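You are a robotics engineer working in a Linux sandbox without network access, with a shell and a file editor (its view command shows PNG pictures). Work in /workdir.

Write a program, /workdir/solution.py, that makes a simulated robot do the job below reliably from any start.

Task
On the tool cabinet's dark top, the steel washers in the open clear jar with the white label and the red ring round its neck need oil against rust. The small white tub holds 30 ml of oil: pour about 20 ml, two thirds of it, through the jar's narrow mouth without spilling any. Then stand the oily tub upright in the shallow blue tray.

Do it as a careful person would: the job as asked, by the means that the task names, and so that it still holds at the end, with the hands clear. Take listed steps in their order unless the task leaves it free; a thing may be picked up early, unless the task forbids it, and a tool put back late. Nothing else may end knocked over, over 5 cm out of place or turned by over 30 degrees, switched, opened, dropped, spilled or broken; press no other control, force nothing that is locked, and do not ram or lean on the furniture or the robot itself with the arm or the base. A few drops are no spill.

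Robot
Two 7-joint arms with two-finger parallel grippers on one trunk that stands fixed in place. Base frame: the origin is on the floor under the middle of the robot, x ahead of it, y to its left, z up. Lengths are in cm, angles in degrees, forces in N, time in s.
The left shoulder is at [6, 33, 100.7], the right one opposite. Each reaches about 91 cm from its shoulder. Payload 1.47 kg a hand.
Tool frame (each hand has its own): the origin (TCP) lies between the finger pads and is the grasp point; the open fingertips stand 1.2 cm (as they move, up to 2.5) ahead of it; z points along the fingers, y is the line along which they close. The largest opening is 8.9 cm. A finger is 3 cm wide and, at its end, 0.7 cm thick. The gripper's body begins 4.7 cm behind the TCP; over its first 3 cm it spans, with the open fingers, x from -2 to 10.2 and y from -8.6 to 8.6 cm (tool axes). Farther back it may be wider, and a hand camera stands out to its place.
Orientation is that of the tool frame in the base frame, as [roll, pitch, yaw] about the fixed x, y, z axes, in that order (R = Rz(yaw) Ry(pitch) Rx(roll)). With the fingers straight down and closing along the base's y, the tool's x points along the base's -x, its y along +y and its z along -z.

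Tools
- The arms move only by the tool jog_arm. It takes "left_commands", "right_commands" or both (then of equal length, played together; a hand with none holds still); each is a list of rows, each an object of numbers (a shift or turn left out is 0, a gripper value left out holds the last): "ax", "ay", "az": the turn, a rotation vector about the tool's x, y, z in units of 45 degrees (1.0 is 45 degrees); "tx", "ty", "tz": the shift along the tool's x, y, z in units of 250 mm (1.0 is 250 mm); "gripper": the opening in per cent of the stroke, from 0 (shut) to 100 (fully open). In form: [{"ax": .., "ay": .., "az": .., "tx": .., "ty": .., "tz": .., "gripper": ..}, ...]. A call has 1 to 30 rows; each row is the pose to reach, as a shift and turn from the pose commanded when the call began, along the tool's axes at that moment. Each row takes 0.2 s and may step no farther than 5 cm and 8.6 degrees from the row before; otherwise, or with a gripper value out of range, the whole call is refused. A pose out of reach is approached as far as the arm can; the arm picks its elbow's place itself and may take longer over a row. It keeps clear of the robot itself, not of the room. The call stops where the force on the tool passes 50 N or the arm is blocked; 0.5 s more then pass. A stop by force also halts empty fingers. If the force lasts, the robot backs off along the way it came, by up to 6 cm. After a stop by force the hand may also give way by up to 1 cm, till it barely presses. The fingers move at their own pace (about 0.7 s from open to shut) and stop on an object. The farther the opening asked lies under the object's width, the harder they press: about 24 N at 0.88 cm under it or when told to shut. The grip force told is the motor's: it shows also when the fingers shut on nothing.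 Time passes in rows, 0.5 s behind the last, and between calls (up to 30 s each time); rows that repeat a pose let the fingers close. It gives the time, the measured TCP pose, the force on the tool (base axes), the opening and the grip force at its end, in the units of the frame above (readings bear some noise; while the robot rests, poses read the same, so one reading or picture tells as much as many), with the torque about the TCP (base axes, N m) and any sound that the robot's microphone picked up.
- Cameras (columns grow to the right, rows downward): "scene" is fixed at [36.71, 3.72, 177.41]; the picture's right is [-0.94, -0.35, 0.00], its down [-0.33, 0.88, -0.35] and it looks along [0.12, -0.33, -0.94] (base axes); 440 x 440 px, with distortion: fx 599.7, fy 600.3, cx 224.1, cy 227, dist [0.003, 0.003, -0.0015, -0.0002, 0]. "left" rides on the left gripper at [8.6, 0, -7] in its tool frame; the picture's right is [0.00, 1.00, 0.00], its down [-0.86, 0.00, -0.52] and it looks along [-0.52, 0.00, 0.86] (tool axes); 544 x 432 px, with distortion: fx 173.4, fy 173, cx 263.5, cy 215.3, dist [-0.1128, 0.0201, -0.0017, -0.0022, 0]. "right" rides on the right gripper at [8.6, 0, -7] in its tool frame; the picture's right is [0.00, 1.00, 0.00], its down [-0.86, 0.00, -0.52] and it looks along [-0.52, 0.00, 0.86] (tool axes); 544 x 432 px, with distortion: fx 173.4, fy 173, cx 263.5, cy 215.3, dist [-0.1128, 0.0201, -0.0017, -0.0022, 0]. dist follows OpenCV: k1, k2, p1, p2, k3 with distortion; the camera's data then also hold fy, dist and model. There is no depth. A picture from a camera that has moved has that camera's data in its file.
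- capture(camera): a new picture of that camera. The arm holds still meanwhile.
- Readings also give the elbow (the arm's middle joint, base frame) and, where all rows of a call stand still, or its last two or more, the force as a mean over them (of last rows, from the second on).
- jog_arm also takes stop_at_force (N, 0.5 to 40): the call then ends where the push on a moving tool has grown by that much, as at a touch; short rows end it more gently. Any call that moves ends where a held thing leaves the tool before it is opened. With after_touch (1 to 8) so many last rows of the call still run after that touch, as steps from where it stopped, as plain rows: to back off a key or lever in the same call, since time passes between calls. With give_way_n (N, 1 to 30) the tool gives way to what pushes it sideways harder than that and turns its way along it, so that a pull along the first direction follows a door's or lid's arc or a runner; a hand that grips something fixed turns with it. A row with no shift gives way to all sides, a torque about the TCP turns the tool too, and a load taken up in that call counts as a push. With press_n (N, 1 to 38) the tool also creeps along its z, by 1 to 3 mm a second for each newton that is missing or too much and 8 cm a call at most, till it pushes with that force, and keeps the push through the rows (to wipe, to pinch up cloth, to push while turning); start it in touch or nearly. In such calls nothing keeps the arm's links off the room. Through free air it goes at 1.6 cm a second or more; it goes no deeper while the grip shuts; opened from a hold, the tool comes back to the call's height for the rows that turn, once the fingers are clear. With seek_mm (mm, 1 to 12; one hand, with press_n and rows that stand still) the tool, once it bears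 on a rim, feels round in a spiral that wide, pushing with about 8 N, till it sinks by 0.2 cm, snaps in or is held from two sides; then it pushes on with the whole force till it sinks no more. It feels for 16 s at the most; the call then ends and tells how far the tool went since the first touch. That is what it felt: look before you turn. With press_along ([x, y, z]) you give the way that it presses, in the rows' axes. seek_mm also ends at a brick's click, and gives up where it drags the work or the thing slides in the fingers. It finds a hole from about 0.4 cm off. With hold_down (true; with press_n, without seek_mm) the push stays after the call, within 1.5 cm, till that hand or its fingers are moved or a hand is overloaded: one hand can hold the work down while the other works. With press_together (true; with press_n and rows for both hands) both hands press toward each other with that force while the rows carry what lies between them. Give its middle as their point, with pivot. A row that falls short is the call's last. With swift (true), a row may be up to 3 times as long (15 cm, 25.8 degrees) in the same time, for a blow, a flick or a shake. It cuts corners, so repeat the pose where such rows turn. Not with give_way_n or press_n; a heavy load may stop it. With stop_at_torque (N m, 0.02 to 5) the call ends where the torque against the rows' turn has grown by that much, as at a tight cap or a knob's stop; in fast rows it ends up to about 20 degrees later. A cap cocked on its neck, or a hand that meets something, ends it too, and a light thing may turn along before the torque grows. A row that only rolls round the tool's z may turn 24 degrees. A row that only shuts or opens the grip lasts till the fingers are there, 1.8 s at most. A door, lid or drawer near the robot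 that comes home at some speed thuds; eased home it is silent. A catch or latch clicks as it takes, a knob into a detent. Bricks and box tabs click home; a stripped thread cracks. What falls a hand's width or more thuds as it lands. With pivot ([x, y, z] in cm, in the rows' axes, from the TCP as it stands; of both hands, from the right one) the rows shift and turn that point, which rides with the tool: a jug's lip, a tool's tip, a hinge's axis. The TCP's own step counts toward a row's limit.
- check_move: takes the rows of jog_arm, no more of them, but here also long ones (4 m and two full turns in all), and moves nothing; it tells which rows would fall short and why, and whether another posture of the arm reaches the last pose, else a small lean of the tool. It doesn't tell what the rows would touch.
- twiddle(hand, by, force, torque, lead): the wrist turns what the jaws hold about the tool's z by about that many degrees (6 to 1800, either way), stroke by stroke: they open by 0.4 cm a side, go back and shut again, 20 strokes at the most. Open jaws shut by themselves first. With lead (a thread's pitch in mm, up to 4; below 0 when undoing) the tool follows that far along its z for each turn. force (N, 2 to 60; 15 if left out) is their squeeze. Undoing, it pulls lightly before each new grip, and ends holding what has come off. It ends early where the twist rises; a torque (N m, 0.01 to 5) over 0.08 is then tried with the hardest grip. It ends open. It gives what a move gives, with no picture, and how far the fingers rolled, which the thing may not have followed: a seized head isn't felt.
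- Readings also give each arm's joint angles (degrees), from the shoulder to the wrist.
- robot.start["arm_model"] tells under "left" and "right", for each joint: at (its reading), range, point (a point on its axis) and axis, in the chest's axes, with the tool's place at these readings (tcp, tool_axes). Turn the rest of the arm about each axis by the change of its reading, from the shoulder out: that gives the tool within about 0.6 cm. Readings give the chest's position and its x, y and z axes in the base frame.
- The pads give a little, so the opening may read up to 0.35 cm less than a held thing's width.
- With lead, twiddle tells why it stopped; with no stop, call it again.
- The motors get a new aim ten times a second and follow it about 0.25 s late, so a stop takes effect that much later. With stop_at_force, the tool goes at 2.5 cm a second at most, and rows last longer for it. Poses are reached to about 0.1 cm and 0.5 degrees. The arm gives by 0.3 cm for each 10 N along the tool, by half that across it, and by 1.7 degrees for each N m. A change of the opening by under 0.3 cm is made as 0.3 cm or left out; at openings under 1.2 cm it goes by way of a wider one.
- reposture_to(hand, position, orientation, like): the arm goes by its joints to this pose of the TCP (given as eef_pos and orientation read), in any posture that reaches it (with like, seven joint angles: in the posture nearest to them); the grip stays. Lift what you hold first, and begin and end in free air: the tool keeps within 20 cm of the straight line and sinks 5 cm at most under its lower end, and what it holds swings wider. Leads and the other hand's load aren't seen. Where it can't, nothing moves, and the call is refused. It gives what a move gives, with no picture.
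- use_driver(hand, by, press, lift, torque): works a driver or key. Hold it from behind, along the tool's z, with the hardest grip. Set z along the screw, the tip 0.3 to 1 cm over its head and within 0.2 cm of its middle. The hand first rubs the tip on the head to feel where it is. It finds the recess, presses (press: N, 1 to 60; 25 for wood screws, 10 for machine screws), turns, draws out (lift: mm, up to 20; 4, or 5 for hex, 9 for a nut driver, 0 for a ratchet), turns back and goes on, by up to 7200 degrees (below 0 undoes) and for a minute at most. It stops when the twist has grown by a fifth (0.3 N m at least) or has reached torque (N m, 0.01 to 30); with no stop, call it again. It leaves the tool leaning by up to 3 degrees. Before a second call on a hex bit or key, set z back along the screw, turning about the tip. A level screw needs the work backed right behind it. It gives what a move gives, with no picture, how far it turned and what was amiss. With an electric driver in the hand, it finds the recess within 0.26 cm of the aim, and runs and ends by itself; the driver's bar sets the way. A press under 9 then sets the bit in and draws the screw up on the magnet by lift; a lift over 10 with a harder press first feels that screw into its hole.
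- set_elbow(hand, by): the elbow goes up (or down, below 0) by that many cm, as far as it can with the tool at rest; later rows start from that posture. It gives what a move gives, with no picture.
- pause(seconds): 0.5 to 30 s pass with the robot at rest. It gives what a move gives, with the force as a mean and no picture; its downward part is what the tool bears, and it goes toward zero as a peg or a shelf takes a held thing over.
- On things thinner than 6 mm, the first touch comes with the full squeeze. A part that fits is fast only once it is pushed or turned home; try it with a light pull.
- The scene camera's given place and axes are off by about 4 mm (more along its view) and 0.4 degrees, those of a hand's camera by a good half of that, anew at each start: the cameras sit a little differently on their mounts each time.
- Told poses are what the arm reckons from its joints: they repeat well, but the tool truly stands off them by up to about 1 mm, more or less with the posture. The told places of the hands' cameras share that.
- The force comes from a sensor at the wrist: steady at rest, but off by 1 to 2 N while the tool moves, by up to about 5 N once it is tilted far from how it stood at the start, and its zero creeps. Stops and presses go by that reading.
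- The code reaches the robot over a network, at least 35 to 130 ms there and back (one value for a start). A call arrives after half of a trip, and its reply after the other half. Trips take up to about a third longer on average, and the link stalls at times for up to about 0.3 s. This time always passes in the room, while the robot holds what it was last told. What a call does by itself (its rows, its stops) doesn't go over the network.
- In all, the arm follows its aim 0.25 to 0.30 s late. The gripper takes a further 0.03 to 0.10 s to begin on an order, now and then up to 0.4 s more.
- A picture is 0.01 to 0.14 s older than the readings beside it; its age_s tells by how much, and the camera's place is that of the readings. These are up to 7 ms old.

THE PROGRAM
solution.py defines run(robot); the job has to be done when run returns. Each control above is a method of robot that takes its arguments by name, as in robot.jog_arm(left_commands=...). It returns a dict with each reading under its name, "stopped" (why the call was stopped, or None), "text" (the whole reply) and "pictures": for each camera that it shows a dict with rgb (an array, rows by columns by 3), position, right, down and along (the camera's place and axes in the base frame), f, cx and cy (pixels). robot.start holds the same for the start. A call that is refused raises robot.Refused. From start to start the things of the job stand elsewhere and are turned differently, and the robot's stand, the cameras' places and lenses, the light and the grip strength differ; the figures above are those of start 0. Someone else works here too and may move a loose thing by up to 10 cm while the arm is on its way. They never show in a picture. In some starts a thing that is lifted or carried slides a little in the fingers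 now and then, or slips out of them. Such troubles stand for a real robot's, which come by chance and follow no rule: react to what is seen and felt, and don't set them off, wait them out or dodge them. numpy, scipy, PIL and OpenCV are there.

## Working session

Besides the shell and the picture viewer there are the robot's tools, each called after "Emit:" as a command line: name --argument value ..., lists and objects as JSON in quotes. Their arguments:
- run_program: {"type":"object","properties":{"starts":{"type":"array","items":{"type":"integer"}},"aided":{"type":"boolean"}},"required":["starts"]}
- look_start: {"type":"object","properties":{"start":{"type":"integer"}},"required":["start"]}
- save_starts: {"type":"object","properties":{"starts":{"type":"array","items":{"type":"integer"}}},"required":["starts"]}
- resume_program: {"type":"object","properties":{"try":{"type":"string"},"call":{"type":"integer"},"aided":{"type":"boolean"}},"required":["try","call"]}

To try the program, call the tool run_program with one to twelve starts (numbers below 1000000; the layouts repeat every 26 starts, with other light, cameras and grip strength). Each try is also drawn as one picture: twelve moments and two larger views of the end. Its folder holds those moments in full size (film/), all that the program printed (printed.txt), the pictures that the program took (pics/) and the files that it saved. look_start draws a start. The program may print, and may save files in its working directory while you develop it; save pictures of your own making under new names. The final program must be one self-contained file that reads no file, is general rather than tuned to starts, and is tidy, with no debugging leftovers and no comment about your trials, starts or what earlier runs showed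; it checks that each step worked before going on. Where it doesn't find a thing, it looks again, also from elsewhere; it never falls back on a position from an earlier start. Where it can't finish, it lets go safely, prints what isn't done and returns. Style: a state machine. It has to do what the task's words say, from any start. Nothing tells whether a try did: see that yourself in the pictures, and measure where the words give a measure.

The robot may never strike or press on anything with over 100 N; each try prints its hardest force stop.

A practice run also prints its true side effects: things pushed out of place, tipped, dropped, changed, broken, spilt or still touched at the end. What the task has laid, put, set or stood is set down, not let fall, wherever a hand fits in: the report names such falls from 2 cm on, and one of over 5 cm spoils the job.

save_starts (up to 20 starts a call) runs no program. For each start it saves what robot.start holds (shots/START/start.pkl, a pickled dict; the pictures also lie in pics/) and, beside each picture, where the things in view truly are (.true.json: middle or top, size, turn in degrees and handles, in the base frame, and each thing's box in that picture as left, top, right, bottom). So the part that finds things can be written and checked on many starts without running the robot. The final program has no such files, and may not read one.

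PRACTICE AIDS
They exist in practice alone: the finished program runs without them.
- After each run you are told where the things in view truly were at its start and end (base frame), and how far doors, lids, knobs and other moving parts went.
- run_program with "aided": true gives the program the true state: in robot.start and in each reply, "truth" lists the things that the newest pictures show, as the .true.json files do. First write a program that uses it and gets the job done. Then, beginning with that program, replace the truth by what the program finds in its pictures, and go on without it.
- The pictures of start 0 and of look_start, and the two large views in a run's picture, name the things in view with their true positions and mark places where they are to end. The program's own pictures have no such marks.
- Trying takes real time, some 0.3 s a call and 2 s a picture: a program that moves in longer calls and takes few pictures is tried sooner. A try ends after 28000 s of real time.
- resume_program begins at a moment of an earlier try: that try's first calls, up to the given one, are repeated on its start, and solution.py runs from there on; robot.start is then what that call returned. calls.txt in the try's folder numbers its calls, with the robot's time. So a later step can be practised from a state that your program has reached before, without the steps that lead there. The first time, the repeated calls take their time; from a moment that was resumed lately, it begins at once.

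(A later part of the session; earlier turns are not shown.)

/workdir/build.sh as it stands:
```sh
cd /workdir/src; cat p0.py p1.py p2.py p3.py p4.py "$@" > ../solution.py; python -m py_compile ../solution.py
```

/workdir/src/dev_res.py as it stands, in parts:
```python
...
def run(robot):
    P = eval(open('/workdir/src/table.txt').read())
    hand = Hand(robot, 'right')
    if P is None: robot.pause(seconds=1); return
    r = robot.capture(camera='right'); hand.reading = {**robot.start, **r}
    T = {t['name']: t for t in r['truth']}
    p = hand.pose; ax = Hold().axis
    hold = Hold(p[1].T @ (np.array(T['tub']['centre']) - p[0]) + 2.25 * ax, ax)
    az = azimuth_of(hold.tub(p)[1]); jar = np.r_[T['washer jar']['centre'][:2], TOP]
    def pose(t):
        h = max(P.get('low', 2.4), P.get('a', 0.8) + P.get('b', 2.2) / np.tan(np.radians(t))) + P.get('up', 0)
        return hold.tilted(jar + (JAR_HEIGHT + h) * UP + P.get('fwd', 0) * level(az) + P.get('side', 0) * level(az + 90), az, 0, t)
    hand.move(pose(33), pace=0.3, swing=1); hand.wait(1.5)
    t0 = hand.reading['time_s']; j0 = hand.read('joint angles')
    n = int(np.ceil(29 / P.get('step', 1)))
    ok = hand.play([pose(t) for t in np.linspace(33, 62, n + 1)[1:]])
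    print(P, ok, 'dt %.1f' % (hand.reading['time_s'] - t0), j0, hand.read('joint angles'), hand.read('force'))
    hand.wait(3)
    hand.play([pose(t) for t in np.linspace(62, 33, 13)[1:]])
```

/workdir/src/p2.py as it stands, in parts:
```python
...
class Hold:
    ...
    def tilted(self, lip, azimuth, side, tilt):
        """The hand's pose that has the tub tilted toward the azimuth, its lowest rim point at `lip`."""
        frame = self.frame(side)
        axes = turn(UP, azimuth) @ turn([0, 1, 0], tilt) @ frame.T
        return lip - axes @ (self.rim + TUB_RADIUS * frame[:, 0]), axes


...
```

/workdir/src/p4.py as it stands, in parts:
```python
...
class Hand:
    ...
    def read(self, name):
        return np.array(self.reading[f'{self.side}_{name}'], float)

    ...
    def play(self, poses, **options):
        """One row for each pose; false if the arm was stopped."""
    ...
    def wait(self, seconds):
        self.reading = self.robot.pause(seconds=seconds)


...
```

```bash
cd /workdir; sed -i "s|P = eval(open('/workdir/src/table.txt').read())|import os; P = eval(open('/workdir/src/table.txt').read())[int(os.path.basename(os.getcwd())[:3])]|" src/dev_res.py; echo "{35:dict(fwd=0.2,up=0.7,step=0.3),36:dict(fwd=0.2,up=0.7,step=3),37:dict(fwd=0.2,up=3),38:dict(fwd=1.3,up=0.7)}" > src/table.txt; sh build.sh dev_res.py
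```

```text
(no output)
```

Emit:
resume_program --try "027_start104" --call 36 --aided true

```text
start 104: the program ran to its end; ended at 86 s after 9 calls; force stops 0; side effects: spilled 1 ml, and the words allow no drop; washer tub is still touched; picture: runs/035_start104/film.png
truly, at the start (base frame, cm): tub middle [57.0, -33.5, 87.2], turned 166.0 degrees; washer jar middle [49.9, -22.6, 89.6], turned 68.0 degrees; parts tray middle [62.0, -11.3, 85.9], turned -82.0 degrees; spray bottle trigger middle [69.5, -30.5, 107.5], turned to -0.0 degrees (shut 0.0, open 20.0); washer middle [48.8, -22.8, 85.5], turned 68.0 degrees; washer middle [50.6, -23.5, 85.5], turned 68.0 degrees; washer middle [50.3, -21.5, 85.5], turned 68.0 degrees; jar lid middle [61.0, 2.0, 85.7], turned -90.0 degrees; spray bottle middle [70.7, -34.0, 98.5], turned -70.0 degrees
truly, at the end (base frame, cm): tub middle [50.1, -26.5, 99.2], turned -130.0 degrees; washer jar middle [49.9, -22.6, 89.6], turned 68.0 degrees; parts tray middle [62.0, -11.3, 85.9], turned -82.0 degrees; spray bottle trigger middle [69.5, -30.5, 107.5], turned to -0.0 degrees (shut 0.0, open 20.0); spray bottle middle [70.7, -34.0, 98.5], turned -70.0 degrees; top tool cabinet drawer middle [58.8, -10.0, 75.3], slid to 0.0 (shut 0.0, open 37.5); sponge middle [77.7, -22.0, 86.6]; jar lid middle [61.0, 2.0, 85.7], turned -90.0 degrees; second tool cabinet drawer middle [58.8, -10.0, 64.4], slid to 0.0 (shut 0.0, open 37.5); supply amps knob middle [73.8, 8.9, 91.0], turned to -45.0 degrees (shut -45.0, open 45.0)
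truly, parts that move: spray bottle trigger turns from 0 (shut) to 20 (open) degrees: -0 at the start, -0 to -0 on the way, -0 at the end; top tool cabinet drawer slides from 0 (shut) to 375 (open) mm: 0 at the start, 0 to 0 on the way, 0 at the end; second tool cabinet drawer slides from 0 (shut) to 375 (open) mm: 0 at the start, 0 to 0 on the way, 0 at the end; supply amps knob turns from -45 (shut) to 45 (open) degrees: -45 at the start, -45 to -45 on the way, -45 at the end
{'fwd': 0.2, 'up': 0.7, 'step': 0.3} True dt 22.0 [-13.6  -6.3  16.8 118.2  14.9  68.4 -95.6] [ -8.3  -2.4  26.7 114.5 -15.9  72.8 -69.7] [ 0.7  0.4 -0.4]
```

Emit:
resume_program --try "027_start104" --call 36 --aided true

```text
start 104: the program ran to its end; ended at 66 s after 6 calls; force stops 0; side effects: washer tub is still touched; picture: runs/036_start104/film.png
truly, at the start (base frame, cm): tub middle [57.0, -33.5, 87.2], turned 166.0 degrees; washer jar middle [49.9, -22.6, 89.6], turned 68.0 degrees; parts tray middle [62.0, -11.3, 85.9], turned -82.0 degrees; spray bottle trigger middle [69.5, -30.5, 107.5], turned to -0.0 degrees (shut 0.0, open 20.0); washer middle [48.8, -22.8, 85.5], turned 68.0 degrees; washer middle [50.6, -23.5, 85.5], turned 68.0 degrees; washer middle [50.3, -21.5, 85.5], turned 68.0 degrees; jar lid middle [61.0, 2.0, 85.7], turned -90.0 degrees; spray bottle middle [70.7, -34.0, 98.5], turned -70.0 degrees
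truly, at the end (base frame, cm): tub middle [50.1, -26.6, 99.2], turned -130.0 degrees; washer jar middle [49.9, -22.6, 89.6], turned 68.0 degrees; parts tray middle [62.0, -11.3, 85.9], turned -82.0 degrees; spray bottle trigger middle [69.5, -30.5, 107.5], turned to -0.0 degrees (shut 0.0, open 20.0); spray bottle middle [70.7, -34.0, 98.5], turned -70.0 degrees; top tool cabinet drawer middle [58.8, -10.0, 75.3], slid to 0.0 (shut 0.0, open 37.5); sponge middle [77.7, -22.0, 86.6]; jar lid middle [61.0, 2.0, 85.7], turned -90.0 degrees; second tool cabinet drawer middle [58.8, -10.0, 64.4], slid to 0.0 (shut 0.0, open 37.5); supply amps knob middle [73.8, 8.9, 91.0], turned to -45.0 degrees (shut -45.0, open 45.0)
truly, parts that move: spray bottle trigger turns from 0 (shut) to 20 (open) degrees: -0 at the start, -0 to -0 on the way, -0 at the end; top tool cabinet drawer slides from 0 (shut) to 375 (open) mm: 0 at the start, 0 to 0 on the way, 0 at the end; second tool cabinet drawer slides from 0 (shut) to 375 (open) mm: 0 at the start, 0 to 0 on the way, 0 at the end; supply amps knob turns from -45 (shut) to 45 (open) degrees: -45 at the start, -45 to -45 on the way, -45 at the end
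{'fwd': 0.2, 'up': 0.7, 'step': 3} True dt 2.7 [-13.6  -6.3  16.8 118.2  14.9  68.4 -95.6] [ -8.2  -2.4  26.9 114.4 -16.1  73.  -69.3] [ 0.8  0.5 -0.3]
```

Emit:
resume_program --try "027_start104" --call 36 --aided true

```text
start 104: the program ran to its end; ended at 71 s after 6 calls; force stops 0; side effects: washer tub is still touched; picture: runs/037_start104/film.png
truly, at the start (base frame, cm): tub middle [57.0, -33.5, 87.2], turned 166.0 degrees; washer jar middle [49.9, -22.6, 89.6], turned 68.0 degrees; parts tray middle [62.0, -11.3, 85.9], turned -82.0 degrees; spray bottle trigger middle [69.5, -30.5, 107.5], turned to -0.0 degrees (shut 0.0, open 20.0); washer middle [48.8, -22.8, 85.5], turned 68.0 degrees; washer middle [50.6, -23.5, 85.5], turned 68.0 degrees; washer middle [50.3, -21.5, 85.5], turned 68.0 degrees; jar lid middle [61.0, 2.0, 85.7], turned -90.0 degrees; spray bottle middle [70.7, -34.0, 98.5], turned -70.0 degrees
truly, at the end (base frame, cm): tub middle [50.1, -26.5, 101.6], turned -130.0 degrees; washer jar middle [49.9, -22.6, 89.6], turned 68.0 degrees; parts tray middle [62.0, -11.3, 85.9], turned -82.0 degrees; spray bottle trigger middle [69.5, -30.5, 107.5], turned to -0.0 degrees (shut 0.0, open 20.0); spray bottle middle [70.7, -34.0, 98.5], turned -70.0 degrees; sponge middle [77.7, -22.0, 86.6]; top tool cabinet drawer middle [58.8, -10.0, 75.3], slid to 0.0 (shut 0.0, open 37.5); jar lid middle [61.0, 2.0, 85.7], turned -90.0 degrees; second tool cabinet drawer middle [58.8, -10.0, 64.4], slid to 0.0 (shut 0.0, open 37.5); supply amps knob middle [73.8, 8.9, 91.0], turned to -45.0 degrees (shut -45.0, open 45.0)
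truly, parts that move: spray bottle trigger turns from 0 (shut) to 20 (open) degrees: -0 at the start, -0 to -0 on the way, -0 at the end; top tool cabinet drawer slides from 0 (shut) to 375 (open) mm: 0 at the start, 0 to 0 on the way, 0 at the end; second tool cabinet drawer slides from 0 (shut) to 375 (open) mm: 0 at the start, 0 to 0 on the way, 0 at the end; supply amps knob turns from -45 (shut) to 45 (open) degrees: -45 at the start, -45 to -45 on the way, -45 at the end
{'fwd': 0.2, 'up': 3} True dt 6.5 [-13.6  -6.6  16.5 114.6  14.5  72.5 -94.7] [ -8.5  -3.4  26.9 111.8 -15.2  75.8 -70.7] [ 0.4  0.5 -0.1]
```

Emit:
resume_program --try "027_start104" --call 36 --aided true

```text
start 104: the program ran to its end; ended at 71 s after 6 calls; force stops 0; side effects: spilled 3 ml or g; spilled 3 ml, and the words allow no drop; washer tub is still touched; something was spilt; picture: runs/038_start104/film.png
truly, at the start (base frame, cm): tub middle [57.0, -33.5, 87.2], turned 166.0 degrees; washer jar middle [49.9, -22.6, 89.6], turned 68.0 degrees; parts tray middle [62.0, -11.3, 85.9], turned -82.0 degrees; spray bottle trigger middle [69.5, -30.5, 107.5], turned to -0.0 degrees (shut 0.0, open 20.0); washer middle [48.8, -22.8, 85.5], turned 68.0 degrees; washer middle [50.6, -23.5, 85.5], turned 68.0 degrees; washer middle [50.3, -21.5, 85.5], turned 68.0 degrees; jar lid middle [61.0, 2.0, 85.7], turned -90.0 degrees; spray bottle middle [70.7, -34.0, 98.5], turned -70.0 degrees
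truly, at the end (base frame, cm): tub middle [50.1, -25.4, 99.3], turned -130.0 degrees; washer jar middle [49.9, -22.6, 89.6], turned 68.0 degrees; parts tray middle [62.0, -11.3, 85.9], turned -82.0 degrees; spray bottle trigger middle [69.5, -30.5, 107.5], turned to -0.0 degrees (shut 0.0, open 20.0); spray bottle middle [70.7, -34.0, 98.5], turned -70.0 degrees; top tool cabinet drawer middle [58.8, -10.0, 75.3], slid to 0.0 (shut 0.0, open 37.5); sponge middle [77.7, -22.0, 86.6]; jar lid middle [61.0, 2.0, 85.7], turned -90.0 degrees; second tool cabinet drawer middle [58.8, -10.0, 64.4], slid to 0.0 (shut 0.0, open 37.5); supply amps knob middle [73.8, 8.9, 91.0], turned to -45.0 degrees (shut -45.0, open 45.0)
truly, parts that move: spray bottle trigger turns from 0 (shut) to 20 (open) degrees: -0 at the start, -0 to -0 on the way, -0 at the end; top tool cabinet drawer slides from 0 (shut) to 375 (open) mm: 0 at the start, 0 to 0 on the way, 0 at the end; second tool cabinet drawer slides from 0 (shut) to 375 (open) mm: 0 at the start, 0 to 0 on the way, 0 at the end; supply amps knob turns from -45 (shut) to 45 (open) degrees: -45 at the start, -45 to -45 on the way, -45 at the end
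{'fwd': 1.3, 'up': 0.7} True dt 6.5 [-12.9  -6.3  17.5 118.3  15.1  68.  -94.2] [ -7.3  -1.6  27.2 113.6 -16.   73.6 -68. ] [ 0.8  0.4 -0.1]
```

```bash
cd /workdir; python - <<'E'
s=open('src/dev_res.py').read()
s=s.replace("""    n = int(np.ceil(29""","""    if 'steps' in P:
        for t in np.arange(42, 62, P['steps']) + P['steps']:
            hand.play([pose(u) for u in ([t] if t > 42 + P['steps'] else [36, 39, 42, t])]); hand.wait(3)
        hand.play([pose(t) for t in np.linspace(62, 33, 13)[1:]]); return
    n = int(np.ceil(29""")
open('src/dev_res.py','w').write(s)
E
echo "{39:dict(fwd=-0.5,step=0.1),40:dict(fwd=-0.5,steps=2),41:dict(fwd=0.2,up=0.7,step=0.1)}" > src/table.txt; sh build.sh dev_res.py
```

```text
(no output)
```

Emit:
resume_program --try "027_start104" --call 36 --aided true

```text
start 104: the program ran to its end; ended at 128 s after 15 calls; force stops 0; side effects: washer tub is still touched; picture: runs/039_start104/film.png
truly, at the start (base frame, cm): tub middle [57.0, -33.5, 87.2], turned 166.0 degrees; washer jar middle [49.9, -22.6, 89.6], turned 68.0 degrees; parts tray middle [62.0, -11.3, 85.9], turned -82.0 degrees; spray bottle trigger middle [69.5, -30.5, 107.5], turned to -0.0 degrees (shut 0.0, open 20.0); washer middle [48.8, -22.8, 85.5], turned 68.0 degrees; washer middle [50.6, -23.5, 85.5], turned 68.0 degrees; washer middle [50.3, -21.5, 85.5], turned 68.0 degrees; jar lid middle [61.0, 2.0, 85.7], turned -90.0 degrees; spray bottle middle [70.7, -34.0, 98.5], turned -70.0 degrees
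truly, at the end (base frame, cm): tub middle [50.1, -27.3, 98.5], turned -130.0 degrees; washer jar middle [49.9, -22.6, 89.6], turned 68.0 degrees; parts tray middle [62.0, -11.3, 85.9], turned -82.0 degrees; spray bottle trigger middle [69.5, -30.5, 107.5], turned to -0.0 degrees (shut 0.0, open 20.0); spray bottle middle [70.7, -34.0, 98.5], turned -70.0 degrees; top tool cabinet drawer middle [58.8, -10.0, 75.3], slid to 0.0 (shut 0.0, open 37.5); sponge middle [77.7, -22.0, 86.6]; jar lid middle [61.0, 2.0, 85.7], turned -90.0 degrees; second tool cabinet drawer middle [58.8, -10.0, 64.4], slid to 0.0 (shut 0.0, open 37.5); supply amps knob middle [73.8, 8.9, 91.0], turned to -45.0 degrees (shut -45.0, open 45.0)
truly, parts that move: spray bottle trigger turns from 0 (shut) to 20 (open) degrees: -0 at the start, -0 to -0 on the way, -0 at the end; top tool cabinet drawer slides from 0 (shut) to 375 (open) mm: 0 at the start, 0 to 0 on the way, 0 at the end; second tool cabinet drawer slides from 0 (shut) to 375 (open) mm: 0 at the start, 0 to 0 on the way, 0 at the end; supply amps knob turns from -45 (shut) to 45 (open) degrees: -45 at the start, -45 to -45 on the way, -45 at the end
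{'fwd': -0.5, 'step': 0.1} True dt 64.5 [-13.9  -6.1  16.4 119.1  14.9  67.5 -96.5] [ -8.5  -2.4  26.2 115.7 -16.2  71.5 -69.7] [0.5 0.3 0. ]
```

Emit:
resume_program --try "027_start104" --call 36 --aided true

```text
start 104: the program ran to its end; ended at 105 s after 24 calls; force stops 0; side effects: washer tub is still touched; picture: runs/040_start104/film.png
truly, at the start (base frame, cm): tub middle [57.0, -33.5, 87.2], turned 166.0 degrees; washer jar middle [49.9, -22.6, 89.6], turned 68.0 degrees; parts tray middle [62.0, -11.3, 85.9], turned -82.0 degrees; spray bottle trigger middle [69.5, -30.5, 107.5], turned to -0.0 degrees (shut 0.0, open 20.0); washer middle [48.8, -22.8, 85.5], turned 68.0 degrees; washer middle [50.6, -23.5, 85.5], turned 68.0 degrees; washer middle [50.3, -21.5, 85.5], turned 68.0 degrees; jar lid middle [61.0, 2.0, 85.7], turned -90.0 degrees; spray bottle middle [70.7, -34.0, 98.5], turned -70.0 degrees
truly, at the end (base frame, cm): tub middle [50.2, -27.3, 98.5], turned -130.0 degrees; washer jar middle [49.9, -22.6, 89.6], turned 68.0 degrees; parts tray middle [62.0, -11.3, 85.9], turned -82.0 degrees; spray bottle trigger middle [69.5, -30.5, 107.5], turned to -0.0 degrees (shut 0.0, open 20.0); spray bottle middle [70.7, -34.0, 98.5], turned -70.0 degrees; top tool cabinet drawer middle [58.8, -10.0, 75.3], slid to 0.0 (shut 0.0, open 37.5); sponge middle [77.7, -22.0, 86.6]; jar lid middle [61.0, 2.0, 85.7], turned -90.0 degrees; second tool cabinet drawer middle [58.8, -10.0, 64.4], slid to 0.0 (shut 0.0, open 37.5); supply amps knob middle [73.8, 8.9, 91.0], turned to -45.0 degrees (shut -45.0, open 45.0)
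truly, parts that move: spray bottle trigger turns from 0 (shut) to 20 (open) degrees: -0 at the start, -0 to -0 on the way, -0 at the end; top tool cabinet drawer slides from 0 (shut) to 375 (open) mm: 0 at the start, 0 to 0 on the way, 0 at the end; second tool cabinet drawer slides from 0 (shut) to 375 (open) mm: 0 at the start, 0 to 0 on the way, 0 at the end; supply amps knob turns from -45 (shut) to 45 (open) degrees: -45 at the start, -45 to -45 on the way, -45 at the end
```

Emit:
resume_program --try "027_start104" --call 36 --aided true

```text
start 104: the program ran to its end; ended at 128 s after 15 calls; force stops 0; side effects: spilled 2 ml, and the words allow no drop; washer tub is still touched; picture: runs/041_start104/film.png
truly, at the start (base frame, cm): tub middle [57.0, -33.5, 87.2], turned 166.0 degrees; washer jar middle [49.9, -22.6, 89.6], turned 68.0 degrees; parts tray middle [62.0, -11.3, 85.9], turned -82.0 degrees; spray bottle trigger middle [69.5, -30.5, 107.5], turned to -0.0 degrees (shut 0.0, open 20.0); washer middle [48.8, -22.8, 85.5], turned 68.0 degrees; washer middle [50.6, -23.5, 85.5], turned 68.0 degrees; washer middle [50.3, -21.5, 85.5], turned 68.0 degrees; jar lid middle [61.0, 2.0, 85.7], turned -90.0 degrees; spray bottle middle [70.7, -34.0, 98.5], turned -70.0 degrees
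truly, at the end (base frame, cm): tub middle [50.1, -26.5, 99.2], turned -130.0 degrees; washer jar middle [49.9, -22.6, 89.6], turned 68.0 degrees; parts tray middle [62.0, -11.3, 85.9], turned -82.0 degrees; spray bottle trigger middle [69.5, -30.5, 107.5], turned to -0.0 degrees (shut 0.0, open 20.0); spray bottle middle [70.7, -34.0, 98.5], turned -70.0 degrees; top tool cabinet drawer middle [58.8, -10.0, 75.3], slid to 0.0 (shut 0.0, open 37.5); sponge middle [77.7, -22.0, 86.6]; jar lid middle [61.0, 2.0, 85.7], turned -90.0 degrees; second tool cabinet drawer middle [58.8, -10.0, 64.4], slid to 0.0 (shut 0.0, open 37.5); supply amps knob middle [73.8, 8.9, 91.0], turned to -45.0 degrees (shut -45.0, open 45.0)
truly, parts that move: spray bottle trigger turns from 0 (shut) to 20 (open) degrees: -0 at the start, -0 to -0 on the way, -0 at the end; top tool cabinet drawer slides from 0 (shut) to 375 (open) mm: 0 at the start, 0 to 0 on the way, 0 at the end; second tool cabinet drawer slides from 0 (shut) to 375 (open) mm: 0 at the start, 0 to 0 on the way, 0 at the end; supply amps knob turns from -45 (shut) to 45 (open) degrees: -45 at the start, -45 to -45 on the way, -45 at the end
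{'fwd': 0.2, 'up': 0.7, 'step': 0.1} True dt 64.4 [-13.6  -6.3  16.8 118.2  14.9  68.4 -95.6] [ -8.   -2.3  26.9 114.6 -16.5  72.7 -69.2] [ 0.4  0.4 -0.1]
```

```bash
cd /workdir; echo "{42:dict(fwd=-0.5,up=0.7,step=0.1),43:dict(fwd=0.2,step=0.1),44:dict(fwd=-1.3,step=0.1),45:dict(fwd=-0.5,up=2.5,step=0.1)}" > src/table.txt
```

```text
(no output)
```

Emit:
resume_program --try "027_start104" --call 36 --aided true

```text
start 104: the program ran to its end; ended at 128 s after 15 calls; force stops 0; side effects: spilled 2 ml, and the words allow no drop; washer tub is still touched; something was spilt; picture: runs/042_start104/film.png
truly, at the start (base frame, cm): tub middle [57.0, -33.5, 87.2], turned 166.0 degrees; washer jar middle [49.9, -22.6, 89.6], turned 68.0 degrees; parts tray middle [62.0, -11.3, 85.9], turned -82.0 degrees; spray bottle trigger middle [69.5, -30.5, 107.5], turned to -0.0 degrees (shut 0.0, open 20.0); washer middle [48.8, -22.8, 85.5], turned 68.0 degrees; washer middle [50.6, -23.5, 85.5], turned 68.0 degrees; washer middle [50.3, -21.5, 85.5], turned 68.0 degrees; jar lid middle [61.0, 2.0, 85.7], turned -90.0 degrees; spray bottle middle [70.7, -34.0, 98.5], turned -70.0 degrees
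truly, at the end (base frame, cm): tub middle [50.2, -27.2, 99.3], turned -130.0 degrees; washer jar middle [49.9, -22.6, 89.6], turned 68.0 degrees; parts tray middle [62.0, -11.3, 85.9], turned -82.0 degrees; spray bottle trigger middle [69.5, -30.5, 107.5], turned to -0.0 degrees (shut 0.0, open 20.0); spray bottle middle [70.7, -34.0, 98.5], turned -70.0 degrees; top tool cabinet drawer middle [58.8, -10.0, 75.3], slid to 0.0 (shut 0.0, open 37.5); sponge middle [77.7, -22.0, 86.6]; jar lid middle [61.0, 2.0, 85.7], turned -90.0 degrees; second tool cabinet drawer middle [58.8, -10.0, 64.4], slid to 0.0 (shut 0.0, open 37.5); supply amps knob middle [73.8, 8.9, 91.0], turned to -45.0 degrees (shut -45.0, open 45.0)
truly, parts that move: spray bottle trigger turns from 0 (shut) to 20 (open) degrees: -0 at the start, -0 to -0 on the way, -0 at the end; top tool cabinet drawer slides from 0 (shut) to 375 (open) mm: 0 at the start, 0 to 0 on the way, 0 at the end; second tool cabinet drawer slides from 0 (shut) to 375 (open) mm: 0 at the start, 0 to 0 on the way, 0 at the end; supply amps knob turns from -45 (shut) to 45 (open) degrees: -45 at the start, -45 to -45 on the way, -45 at the end
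{'fwd': -0.5, 'up': 0.7, 'step': 0.1} True dt 64.4 [-14.   -6.3  16.3 118.2  14.9  68.6 -96.4] [ -8.7  -2.9  26.2 115.  -15.6  72.4 -70.3] [ 0.7  0.1 -0.1]
```

Emit:
resume_program --try "027_start104" --call 36 --aided true

```text
start 104: the program ran to its end; ended at 128 s after 15 calls; force stops 0; side effects: washer tub is still touched; picture: runs/043_start104/film.png
truly, at the start (base frame, cm): tub middle [57.0, -33.5, 87.2], turned 166.0 degrees; washer jar middle [49.9, -22.6, 89.6], turned 68.0 degrees; parts tray middle [62.0, -11.3, 85.9], turned -82.0 degrees; spray bottle trigger middle [69.5, -30.5, 107.5], turned to -0.0 degrees (shut 0.0, open 20.0); washer middle [48.8, -22.8, 85.5], turned 68.0 degrees; washer middle [50.6, -23.5, 85.5], turned 68.0 degrees; washer middle [50.3, -21.5, 85.5], turned 68.0 degrees; jar lid middle [61.0, 2.0, 85.7], turned -90.0 degrees; spray bottle middle [70.7, -34.0, 98.5], turned -70.0 degrees
truly, at the end (base frame, cm): tub middle [50.1, -26.6, 98.6], turned -130.0 degrees; washer jar middle [49.9, -22.6, 89.6], turned 68.0 degrees; parts tray middle [62.0, -11.3, 85.9], turned -82.0 degrees; spray bottle trigger middle [69.5, -30.5, 107.5], turned to -0.0 degrees (shut 0.0, open 20.0); spray bottle middle [70.7, -34.0, 98.5], turned -70.0 degrees; top tool cabinet drawer middle [58.8, -10.0, 75.3], slid to 0.0 (shut 0.0, open 37.5); sponge middle [77.7, -22.0, 86.6]; jar lid middle [61.0, 2.0, 85.7], turned -90.0 degrees; second tool cabinet drawer middle [58.8, -10.0, 64.4], slid to 0.0 (shut 0.0, open 37.5); supply amps knob middle [73.8, 8.9, 91.0], turned to -45.0 degrees (shut -45.0, open 45.0)
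truly, parts that move: spray bottle trigger turns from 0 (shut) to 20 (open) degrees: -0 at the start, -0 to -0 on the way, -0 at the end; top tool cabinet drawer slides from 0 (shut) to 375 (open) mm: 0 at the start, 0 to 0 on the way, 0 at the end; second tool cabinet drawer slides from 0 (shut) to 375 (open) mm: 0 at the start, 0 to 0 on the way, 0 at the end; supply amps knob turns from -45 (shut) to 45 (open) degrees: -45 at the start, -45 to -45 on the way, -45 at the end
{'fwd': 0.2, 'step': 0.1} True dt 64.5 [-13.5  -6.2  16.8 119.2  15.   67.3 -95.8] [ -8.   -1.7  26.7 115.  -16.3  72.2 -68.9] [ 0.5  0.5 -0.2]
```

Emit:
resume_program --try "027_start104" --call 36 --aided true

```text
start 104: the program ran to its end; ended at 129 s after 15 calls; force stops 0; side effects: washer tub is still touched; picture: runs/044_start104/film.png
truly, at the start (base frame, cm): tub middle [57.0, -33.5, 87.2], turned 166.0 degrees; washer jar middle [49.9, -22.6, 89.6], turned 68.0 degrees; parts tray middle [62.0, -11.3, 85.9], turned -82.0 degrees; spray bottle trigger middle [69.5, -30.5, 107.5], turned to -0.0 degrees (shut 0.0, open 20.0); washer middle [48.8, -22.8, 85.5], turned 68.0 degrees; washer middle [50.6, -23.5, 85.5], turned 68.0 degrees; washer middle [50.3, -21.5, 85.5], turned 68.0 degrees; jar lid middle [61.0, 2.0, 85.7], turned -90.0 degrees; spray bottle middle [70.7, -34.0, 98.5], turned -70.0 degrees
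truly, at the end (base frame, cm): tub middle [50.2, -28.0, 98.6], turned -130.0 degrees; washer jar middle [49.9, -22.6, 89.6], turned 68.0 degrees; parts tray middle [62.0, -11.3, 85.9], turned -82.0 degrees; spray bottle trigger middle [69.5, -30.5, 107.5], turned to -0.0 degrees (shut 0.0, open 20.0); spray bottle middle [70.7, -34.0, 98.5], turned -70.0 degrees; top tool cabinet drawer middle [58.8, -10.0, 75.3], slid to 0.0 (shut 0.0, open 37.5); sponge middle [77.7, -22.0, 86.6]; jar lid middle [61.0, 2.0, 85.7], turned -90.0 degrees; second tool cabinet drawer middle [58.8, -10.0, 64.4], slid to 0.0 (shut 0.0, open 37.5); supply amps knob middle [73.8, 8.9, 91.0], turned to -45.0 degrees (shut -45.0, open 45.0)
truly, parts that move: spray bottle trigger turns from 0 (shut) to 20 (open) degrees: -0 at the start, -0 to -0 on the way, -0 at the end; top tool cabinet drawer slides from 0 (shut) to 375 (open) mm: 0 at the start, 0 to 0 on the way, 0 at the end; second tool cabinet drawer slides from 0 (shut) to 375 (open) mm: 0 at the start, 0 to 0 on the way, 0 at the end; supply amps knob turns from -45 (shut) to 45 (open) degrees: -45 at the start, -45 to -45 on the way, -45 at the end
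{'fwd': -1.3, 'step': 0.1} True dt 64.6 [-14.4  -5.9  15.8 119.   14.8  67.6 -97.5] [ -9.   -2.9  25.7 116.4 -16.4  71.  -70.4] [0.2 0.3 0. ]
```

Emit:
resume_program --try "027_start104" --call 36 --aided true

```text
start 104: the program ran to its end; ended at 129 s after 15 calls; force stops 0; side effects: washer tub is still touched; picture: runs/045_start104/film.png
truly, at the start (base frame, cm): tub middle [57.0, -33.5, 87.2], turned 166.0 degrees; washer jar middle [49.9, -22.6, 89.6], turned 68.0 degrees; parts tray middle [62.0, -11.3, 85.9], turned -82.0 degrees; spray bottle trigger middle [69.5, -30.5, 107.5], turned to -0.0 degrees (shut 0.0, open 20.0); washer middle [48.8, -22.8, 85.5], turned 68.0 degrees; washer middle [50.6, -23.5, 85.5], turned 68.0 degrees; washer middle [50.3, -21.5, 85.5], turned 68.0 degrees; jar lid middle [61.0, 2.0, 85.7], turned -90.0 degrees; spray bottle middle [70.7, -34.0, 98.5], turned -70.0 degrees
truly, at the end (base frame, cm): tub middle [50.1, -27.2, 101.1], turned -130.0 degrees; washer jar middle [49.9, -22.6, 89.6], turned 68.0 degrees; parts tray middle [62.0, -11.3, 85.9], turned -82.0 degrees; spray bottle trigger middle [69.5, -30.5, 107.5], turned to -0.0 degrees (shut 0.0, open 20.0); spray bottle middle [70.7, -34.0, 98.5], turned -70.0 degrees; sponge middle [77.7, -22.0, 86.6]; top tool cabinet drawer middle [58.8, -10.0, 75.3], slid to 0.0 (shut 0.0, open 37.5); jar lid middle [61.0, 2.0, 85.7], turned -90.0 degrees; second tool cabinet drawer middle [58.8, -10.0, 64.4], slid to 0.0 (shut 0.0, open 37.5); supply amps knob middle [73.8, 8.9, 91.0], turned to -45.0 degrees (shut -45.0, open 45.0)
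truly, parts that move: spray bottle trigger turns from 0 (shut) to 20 (open) degrees: -0 at the start, -0 to -0 on the way, -0 at the end; top tool cabinet drawer slides from 0 (shut) to 375 (open) mm: 0 at the start, 0 to 0 on the way, 0 at the end; second tool cabinet drawer slides from 0 (shut) to 375 (open) mm: 0 at the start, 0 to 0 on the way, 0 at the end; supply amps knob turns from -45 (shut) to 45 (open) degrees: -45 at the start, -45 to -45 on the way, -45 at the end
{'fwd': -0.5, 'up': 2.5, 'step': 0.1} True dt 64.4 [-14.   -6.3  16.1 115.2  14.4  72.  -95.6] [ -8.8  -3.2  26.3 112.6 -15.2  75.1 -70.9] [ 0.5  0.3 -0.1]
```

```bash
cd /workdir; ls runs | tail -3; python - <<'E'
s=open('src/dev_res.py').read()
a="        return hold.tilted(jar"
s=s.replace(a,"        if 'h' in P: h = P['h'] + 0.1 * max(0, 40 - t)\n"+a)
open('src/dev_res.py','w').write(s)
E
echo "{46:dict(fwd=-0.6,h=3.1,step=0.15),47:dict(fwd=-0.6,h=3.8,step=0.15),48:dict(fwd=-0.6,h=1.8,step=0.15),49:dict(fwd=-0.6,h=3.45,step=0.15)}" > src/table.txt; sh build.sh dev_res.py; cat src/dev_res.py
```

```text
043_start104
044_start104
045_start104

np.set_printoptions(precision=2, suppress=True, linewidth=200)
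def run(robot):
    import os; P = eval(open('/workdir/src/table.txt').read())[int(os.path.basename(os.getcwd())[:3])]
    hand = Hand(robot, 'right')
    if P is None: robot.pause(seconds=1); return
    r = robot.capture(camera='right'); hand.reading = {**robot.start, **r}
    T = {t['name']: t for t in r['truth']}
    p = hand.pose; ax = Hold().axis
    hold = Hold(p[1].T @ (np.array(T['tub']['centre']) - p[0]) + 2.25 * ax, ax)
    az = azimuth_of(hold.tub(p)[1]); jar = np.r_[T['washer jar']['centre'][:2], TOP]
    def pose(t):
        h = max(P.get('low', 2.4), P.get('a', 0.8) + P.get('b', 2.2) / np.tan(np.radians(t))) + P.get('up', 0)
        if 'h' in P: h = P['h'] + 0.1 * max(0, 40 - t)
        return hold.tilted(jar + (JAR_HEIGHT + h) * UP + P.get('fwd', 0) * level(az) + P.get('side', 0) * level(az + 90), az, 0, t)
    hand.move(pose(33), pace=0.3, swing=1); hand.wait(1.5)
    t0 = hand.reading['time_s']; j0 = hand.read('joint angles')
    if 'steps' in P:
        for t in np.arange(42, 62, P['steps']) + P['steps']:
            hand.play([pose(u) for u in ([t] if t > 42 + P['steps'] else [36, 39, 42, t])]); hand.wait(3)
        hand.play([pose(t) for t in np.linspace(62, 33, 13)[1:]]); return
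    n = int(np.ceil(29 / P.get('step', 1)))
    ok = hand.play([pose(t) for t in np.linspace(33, 62, n + 1)[1:]])
    print(P, ok, 'dt %.1f' % (hand.reading['time_s'] - t0), j0, hand.read('joint angles'), hand.read('force'))
    hand.wait(3)
    hand.play([pose(t) for t in np.linspace(62, 33, 13)[1:]])
```

```bash
cd /workdir; ls; cat build.sh; cat src/table.txt; cat src/dev_res.py
```

```text
__pycache__
build.sh
dev
pics
runs
shots
solution.py
src
start0
summ.py
cd /workdir/src; cat p0.py p1.py p2.py p3.py p4.py "$@" > ../solution.py; python -m py_compile ../solution.py
{46:dict(fwd=-0.6,h=3.1,step=0.15),47:dict(fwd=-0.6,h=3.8,step=0.15),48:dict(fwd=-0.6,h=1.8,step=0.15),49:dict(fwd=-0.6,h=3.45,step=0.15)}

np.set_printoptions(precision=2, suppress=True, linewidth=200)
def run(robot):
    import os; P = eval(open('/workdir/src/table.txt').read())[int(os.path.basename(os.getcwd())[:3])]
    hand = Hand(robot, 'right')
    if P is None: robot.pause(seconds=1); return
    r = robot.capture(camera='right'); hand.reading = {**robot.start, **r}
    T = {t['name']: t for t in r['truth']}
    p = hand.pose; ax = Hold().axis
    hold = Hold(p[1].T @ (np.array(T['tub']['centre']) - p[0]) + 2.25 * ax, ax)
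    az = azimuth_of(hold.tub(p)[1]); jar = np.r_[T['washer jar']['centre'][:2], TOP]
    def pose(t):
        h = max(P.get('low', 2.4), P.get('a', 0.8) + P.get('b', 2.2) / np.tan(np.radians(t))) + P.get('up', 0)
        if 'h' in P: h = P['h'] + 0.1 * max(0, 40 - t)
        return hold.tilted(jar + (JAR_HEIGHT + h) * UP + P.get('fwd', 0) * level(az) + P.get('side', 0) * level(az + 90), az, 0, t)
    hand.move(pose(33), pace=0.3, swing=1); hand.wait(1.5)
    t0 = hand.reading['time_s']; j0 = hand.read('joint angles')
    if 'steps' in P:
        for t in np.arange(42, 62, P['steps']) + P['steps']:
            hand.play([pose(u) for u in ([t] if t > 42 + P['steps'] else [36, 39, 42, t])]); hand.wait(3)
        hand.play([pose(t) for t in np.linspace(62, 33, 13)[1:]]); return
    n = int(np.ceil(29 / P.get('step', 1)))
    ok = hand.play([pose(t) for t in np.linspace(33, 62, n + 1)[1:]])
    print(P, ok, 'dt %.1f' % (hand.reading['time_s'] - t0), j0, hand.read('joint angles'), hand.read('force'))
    hand.wait(3)
    hand.play([pose(t) for t in np.linspace(62, 33, 13)[1:]])
```

```bash
cd /workdir; cat src/p2.py
```

```text
# ---------------------------------------------------------------- planning

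GRIP_LEAN = 45.0                # the hand's lean while the tub is upright; the camera then looks into the tub
GRIP_HEIGHT = 3.8               # of the TCP over the tub's foot
CARRY_HEIGHT = JAR_HEIGHT + 2.7  # of the tub's foot over the top
AIM_TILT, FULL_TILT = 33.0, 70.0
MAST = np.array([-9.0, 0.0])    # the robot's own post, behind the shoulders


def between(start, end, shares):
    """Poses on the straight way from one pose (place, axes) to another."""
    shares = np.asarray(shares)[:, None]
    swing = Rotation.from_matrix(start[1].T @ end[1]).as_rotvec()
    return list(zip(start[0] + shares * (end[0] - start[0]),
                    start[1] @ Rotation.from_rotvec(shares * swing).as_matrix()))


def raised(pose, height):
    return pose[0] + height * UP, pose[1]


class Hold:
    """How the tub sits in the hand: its rim's middle and its axis, in the tool frame."""

    def __init__(self, rim=None, axis=None):
        self.axis = tool_axes(0, GRIP_LEAN).T @ UP if axis is None else axis
        self.rim = self.axis * (TUB_HEIGHT - GRIP_HEIGHT) if rim is None else rim

    def tub(self, pose):
        """The rim's middle and the axis in the base frame, with the hand at this pose."""
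        return pose[0] + pose[1] @ self.rim, pose[1] @ self.axis

    def frame(self, side):
        """The tub's axes in the tool frame; the first points `side` degrees left of the hand's heading."""
        ahead = np.cross(self.axis, [0.0, 1.0, 0.0])
        out = turn(self.axis, side) @ ahead / np.linalg.norm(ahead)
        return np.column_stack([out, np.cross(self.axis, out), self.axis])

    def upright(self, foot, heading):
        """The hand's pose that has the tub standing upright on this point."""
        axes = turn(UP, heading) @ self.frame(0).T
        return foot + TUB_HEIGHT * UP - axes @ self.rim, axes

    def tilted(self, lip, azimuth, side, tilt):
        """The hand's pose that has the tub tilted toward the azimuth, its lowest rim point at `lip`."""
        frame = self.frame(side)
        axes = turn(UP, azimuth) @ turn([0, 1, 0], tilt) @ frame.T
        return lip - axes @ (self.rim + TUB_RADIUS * frame[:, 0]), axes


class Pour:
    """One way of bringing the tub's lip over the jar's mouth."""

    SHORT = 0.2                 # the lip stays this far short of the mouth's middle, as the oil runs on a little

    def __init__(self, azimuth, side, heading):
        self.azimuth, self.side, self.heading = azimuth, side, heading

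    def standby(self, hold, jar):
        return hold.upright(jar - level(self.azimuth) * (TUB_RADIUS + 5.0) + CARRY_HEIGHT * UP, self.heading)

    def pose(self, hold, jar, tilt):
        """The lip is as low as the tub's wall allows over the near edge of the mouth."""
        height = max(2.4, 0.8 + 2.2 / np.tan(np.radians(tilt)))
        lip = jar + (JAR_HEIGHT + height) * UP - self.SHORT * level(self.azimuth)
        return hold.tilted(lip, self.azimuth, self.side, tilt)


def hand_spheres(gap):
    """Spheres (x, y, z, radius) in the tool frame that enclose the hand at this opening."""
    half, ahead = gap / 2, 0.65 * (8.9 - gap)
    finger = [(x, half + y, ahead + z, r) for x in (-1.0, 1.0) for y, z, r in
              ((0.4, 0.8, 0.55), (0.5, -0.8, 0.65), (1.0, -2.4, 0.85), (1.9, -3.7, 0.95), (2.7, -4.9, 1.0))]
    finger += [(x, half + 2.8, ahead - 6.5, 1.3) for x in (-0.7, 0.7)]
    side = finger + [(0, 3.2, -6.9, 2.3), (0, 1.8, -9.5, 3.9)]
    middle = [(0, 0, -6.9, 2.3), (8.6, 0, -8.0, 2.9), (0, 0, -14, 4.3), (0, 0, -20, 4.3), (0, 0, -26, 4.3)]
    return np.array(side + [(x, -y, z, r) for x, y, z, r in side] + middle)


class Planner:
    """Tries many ways through on a model of the right arm and rates them by reach and clearance."""

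    def __init__(self, start):
        model, chest = start['arm_model']['right'], np.array(start['chest position'])
        self.rest, self.limits = np.array(model['at']), np.array(model['range'])
        self.points = np.array(model['point']) + chest
        self.hinges = np.array(model['axis']) / np.linalg.norm(model['axis'], axis=1, keepdims=True)
        self.tcp = np.array(model['tcp']) + chest
        self.axes = Rotation.from_matrix(np.array(model['tool_axes']).T).as_matrix()

    def bearing(self, place):
        """The azimuth of a place as seen from the shoulder."""
        return azimuth_of(place[:2] - self.points[0, :2])

    def forward(self, joints):
        spin, shift = np.tile(np.eye(3), (len(joints), 1, 1)), np.zeros((len(joints), 3))
        points, hinges = [], []
        for k, (point, hinge) in enumerate(zip(self.points, self.hinges)):
            points.append(spin @ point + shift)
            hinges.append(spin @ hinge)
            spin = spin @ turn(hinge, joints[:, k:k + 1] - self.rest[k])
            shift = points[-1] - spin @ point
        return spin @ self.tcp + shift, spin @ self.axes, np.stack(points, 1), np.stack(hinges, 1)

    def track(self, joints, place, axes):
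        """The least change of the joints that reaches the poses, as the arm itself would choose it."""
        for _ in range(3):
            tcp, now, points, hinges = self.forward(joints)
            swing = Rotation.from_matrix(axes @ now.transpose(0, 2, 1)).as_rotvec()
            error = np.hstack([place - tcp, 20 * swing])[..., None]
            jacobian = np.concatenate([np.cross(hinges, tcp[:, None] - points), 20 * hinges], 2)
            square = jacobian.transpose(0, 2, 1) @ jacobian + 0.3 * np.eye(6)
            joints = joints + np.clip(np.degrees(jacobian @ np.linalg.solve(square, error))[..., 0], -15, 15)
        return joints

    def margins(self, joints, place, spheres, room, jar):
        """For each way, by how much it keeps each kind of trouble away at this moment."""
        tcp, axes, points, hinges = self.forward(joints)
        centres, radii = tcp[:, None] + spheres[:, :3] @ axes.transpose(0, 2, 1), spheres[:, 3]
        arm = np.stack([points[:, 3] - 8.5 * hinges[:, 3], points[:, 3], points[:, 5] - 17 * hinges[:, 4],
                        points[:, 5] - 5.5 * hinges[:, 5], points[:, 5]], 1)
        wall = np.minimum((arm[..., 1] - [5.3, 5.5, 4.8, 4.5, 4.5]).min(1), (centres[..., 1] - radii).min(1))
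        beside = np.linalg.norm(centres[..., :2] - jar[:2], axis=2) - JAR_RADIUS
        above = centres[..., 2] - TOP - JAR_HEIGHT
        to_jar = np.where((beside > 0) & (above > 0), np.hypot(beside, above), np.maximum(beside, above))
        return dict(wall=wall - room.wall,
                    clutter=(room.clearance(centres) - radii).min(1),
                    jar=(to_jar - radii).min(1),
                    mast=np.linalg.norm(points[:, 2:4, :2] - MAST, axis=2).min(1) - 9.0,
                    elbow=joints[:, 3] - 23.0,
                    limits=np.minimum(joints - self.limits[:, 0], self.limits[:, 1] - joints).min(1),
                    reach=1.0 - np.linalg.norm(tcp - place, axis=1))

    def choose(self, joints, ways, extra, spheres, room, jar):
        """The index of the best way (each a list of poses) and whether it is safe."""
        wanted = dict(wall=(3.5, 3.0), clutter=(4.0, 1.0), jar=(2.0, 3.0), mast=(4.0, 2.0), elbow=(32.0, 4.0),
                      limits=(15.0, 3.0), reach=(0.8, 10.0))
        shares = np.linspace(0, 1, 11)[1:]
        poses = [[pose for a, b in zip(way, way[1:]) for pose in between(a, b, shares)] for way in ways]
        joints = np.broadcast_to(np.asarray(joints, float), (len(ways), 7))
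        least, travel = {}, np.zeros(len(ways))
        for moment in zip(*poses):
            place, axes = map(np.array, zip(*moment))
            before, joints = joints, self.track(joints, place, axes)
            travel += np.linalg.norm(joints - before, axis=1)
            for kind, margin in self.margins(joints, place, spheres, room, jar).items():
                least[kind] = np.minimum(least.get(kind, np.inf), margin)
        cost = travel / 400 + np.asarray(extra)
        for kind, (margin, weight) in wanted.items():
            cost += weight * np.clip(1 - least[kind] / margin, 0, 3) ** 2
        safe = np.all([least[kind] > 0 for kind in wanted], axis=0)
        best = int(np.argmin(cost + 100 * ~safe))
        return best, bool(safe[best])
```

Emit:
resume_program --try "027_start104" --call 36 --aided true

```text
start 104: the program ran to its end; ended at 107 s after 12 calls; force stops 0; side effects: spilled 1 ml, and the words allow no drop; washer tub is still touched; picture: runs/046_start104/film.png
truly, at the start (base frame, cm): tub middle [57.0, -33.5, 87.2], turned 166.0 degrees; washer jar middle [49.9, -22.6, 89.6], turned 68.0 degrees; parts tray middle [62.0, -11.3, 85.9], turned -82.0 degrees; spray bottle trigger middle [69.5, -30.5, 107.5], turned to -0.0 degrees (shut 0.0, open 20.0); washer middle [48.8, -22.8, 85.5], turned 68.0 degrees; washer middle [50.6, -23.5, 85.5], turned 68.0 degrees; washer middle [50.3, -21.5, 85.5], turned 68.0 degrees; jar lid middle [61.0, 2.0, 85.7], turned -90.0 degrees; spray bottle middle [70.7, -34.0, 98.5], turned -70.0 degrees
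truly, at the end (base frame, cm): tub middle [50.2, -27.3, 98.2], turned -130.0 degrees; washer jar middle [49.9, -22.6, 89.6], turned 68.0 degrees; parts tray middle [62.0, -11.3, 85.9], turned -82.0 degrees; spray bottle trigger middle [69.5, -30.5, 107.5], turned to -0.0 degrees (shut 0.0, open 20.0); spray bottle middle [70.7, -34.0, 98.5], turned -70.0 degrees; top tool cabinet drawer middle [58.8, -10.0, 75.3], slid to 0.0 (shut 0.0, open 37.5); sponge middle [77.7, -22.0, 86.6]; jar lid middle [61.0, 2.0, 85.7], turned -90.0 degrees; second tool cabinet drawer middle [58.8, -10.0, 64.4], slid to 0.0 (shut 0.0, open 37.5); supply amps knob middle [73.8, 8.9, 91.0], turned to -45.0 degrees (shut -45.0, open 45.0)
truly, parts that move: spray bottle trigger turns from 0 (shut) to 20 (open) degrees: -0 at the start, -0 to -0 on the way, -0 at the end; top tool cabinet drawer slides from 0 (shut) to 375 (open) mm: 0 at the start, 0 to 0 on the way, 0 at the end; second tool cabinet drawer slides from 0 (shut) to 375 (open) mm: 0 at the start, 0 to 0 on the way, 0 at the end; supply amps knob turns from -45 (shut) to 45 (open) degrees: -45 at the start, -45 to -45 on the way, -45 at the end
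{'fwd': -0.6, 'h': 3.1, 'step': 0.15} True dt 43.3 [-13.9  -5.9  16.3 119.5  14.9  66.9 -96.7] [ -8.6  -3.2  26.1 115.4 -15.8  72.1 -70. ] [ 0.8  0.3 -0.2]
```

Emit:
resume_program --try "027_start104" --call 36 --aided true

```text
start 104: the program ran to its end; ended at 107 s after 12 calls; force stops 0; side effects: spilled 4 ml or g; spilled 4 ml, and the words allow no drop; washer tub is still touched; something was spilt; picture: runs/047_start104/film.png
truly, at the start (base frame, cm): tub middle [57.0, -33.5, 87.2], turned 166.0 degrees; washer jar middle [49.9, -22.6, 89.6], turned 68.0 degrees; parts tray middle [62.0, -11.3, 85.9], turned -82.0 degrees; spray bottle trigger middle [69.5, -30.5, 107.5], turned to -0.0 degrees (shut 0.0, open 20.0); washer middle [48.8, -22.8, 85.5], turned 68.0 degrees; washer middle [50.6, -23.5, 85.5], turned 68.0 degrees; washer middle [50.3, -21.5, 85.5], turned 68.0 degrees; jar lid middle [61.0, 2.0, 85.7], turned -90.0 degrees; spray bottle middle [70.7, -34.0, 98.5], turned -70.0 degrees
truly, at the end (base frame, cm): tub middle [50.2, -27.3, 98.9], turned -130.0 degrees; washer jar middle [49.9, -22.6, 89.6], turned 68.0 degrees; parts tray middle [62.0, -11.3, 85.9], turned -82.0 degrees; spray bottle trigger middle [69.5, -30.5, 107.5], turned to -0.0 degrees (shut 0.0, open 20.0); spray bottle middle [70.7, -34.0, 98.5], turned -70.0 degrees; top tool cabinet drawer middle [58.8, -10.0, 75.3], slid to 0.0 (shut 0.0, open 37.5); sponge middle [77.7, -22.0, 86.6]; jar lid middle [61.0, 2.0, 85.7], turned -90.0 degrees; second tool cabinet drawer middle [58.8, -10.0, 64.4], slid to 0.0 (shut 0.0, open 37.5); supply amps knob middle [73.8, 8.9, 91.0], turned to -45.0 degrees (shut -45.0, open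 45.0)
truly, parts that move: spray bottle trigger turns from 0 (shut) to 20 (open) degrees: -0 at the start, -0 to -0 on the way, -0 at the end; top tool cabinet drawer slides from 0 (shut) to 375 (open) mm: 0 at the start, 0 to 0 on the way, 0 at the end; second tool cabinet drawer slides from 0 (shut) to 375 (open) mm: 0 at the start, 0 to 0 on the way, 0 at the end; supply amps knob turns from -45 (shut) to 45 (open) degrees: -45 at the start, -45 to -45 on the way, -45 at the end
{'fwd': -0.6, 'h': 3.8, 'step': 0.15} True dt 43.3 [-14.   -6.2  16.3 118.7  14.9  68.  -96.5] [ -8.7  -3.   26.3 114.  -15.7  73.8 -71. ] [ 0.5  0.2 -0.2]
```

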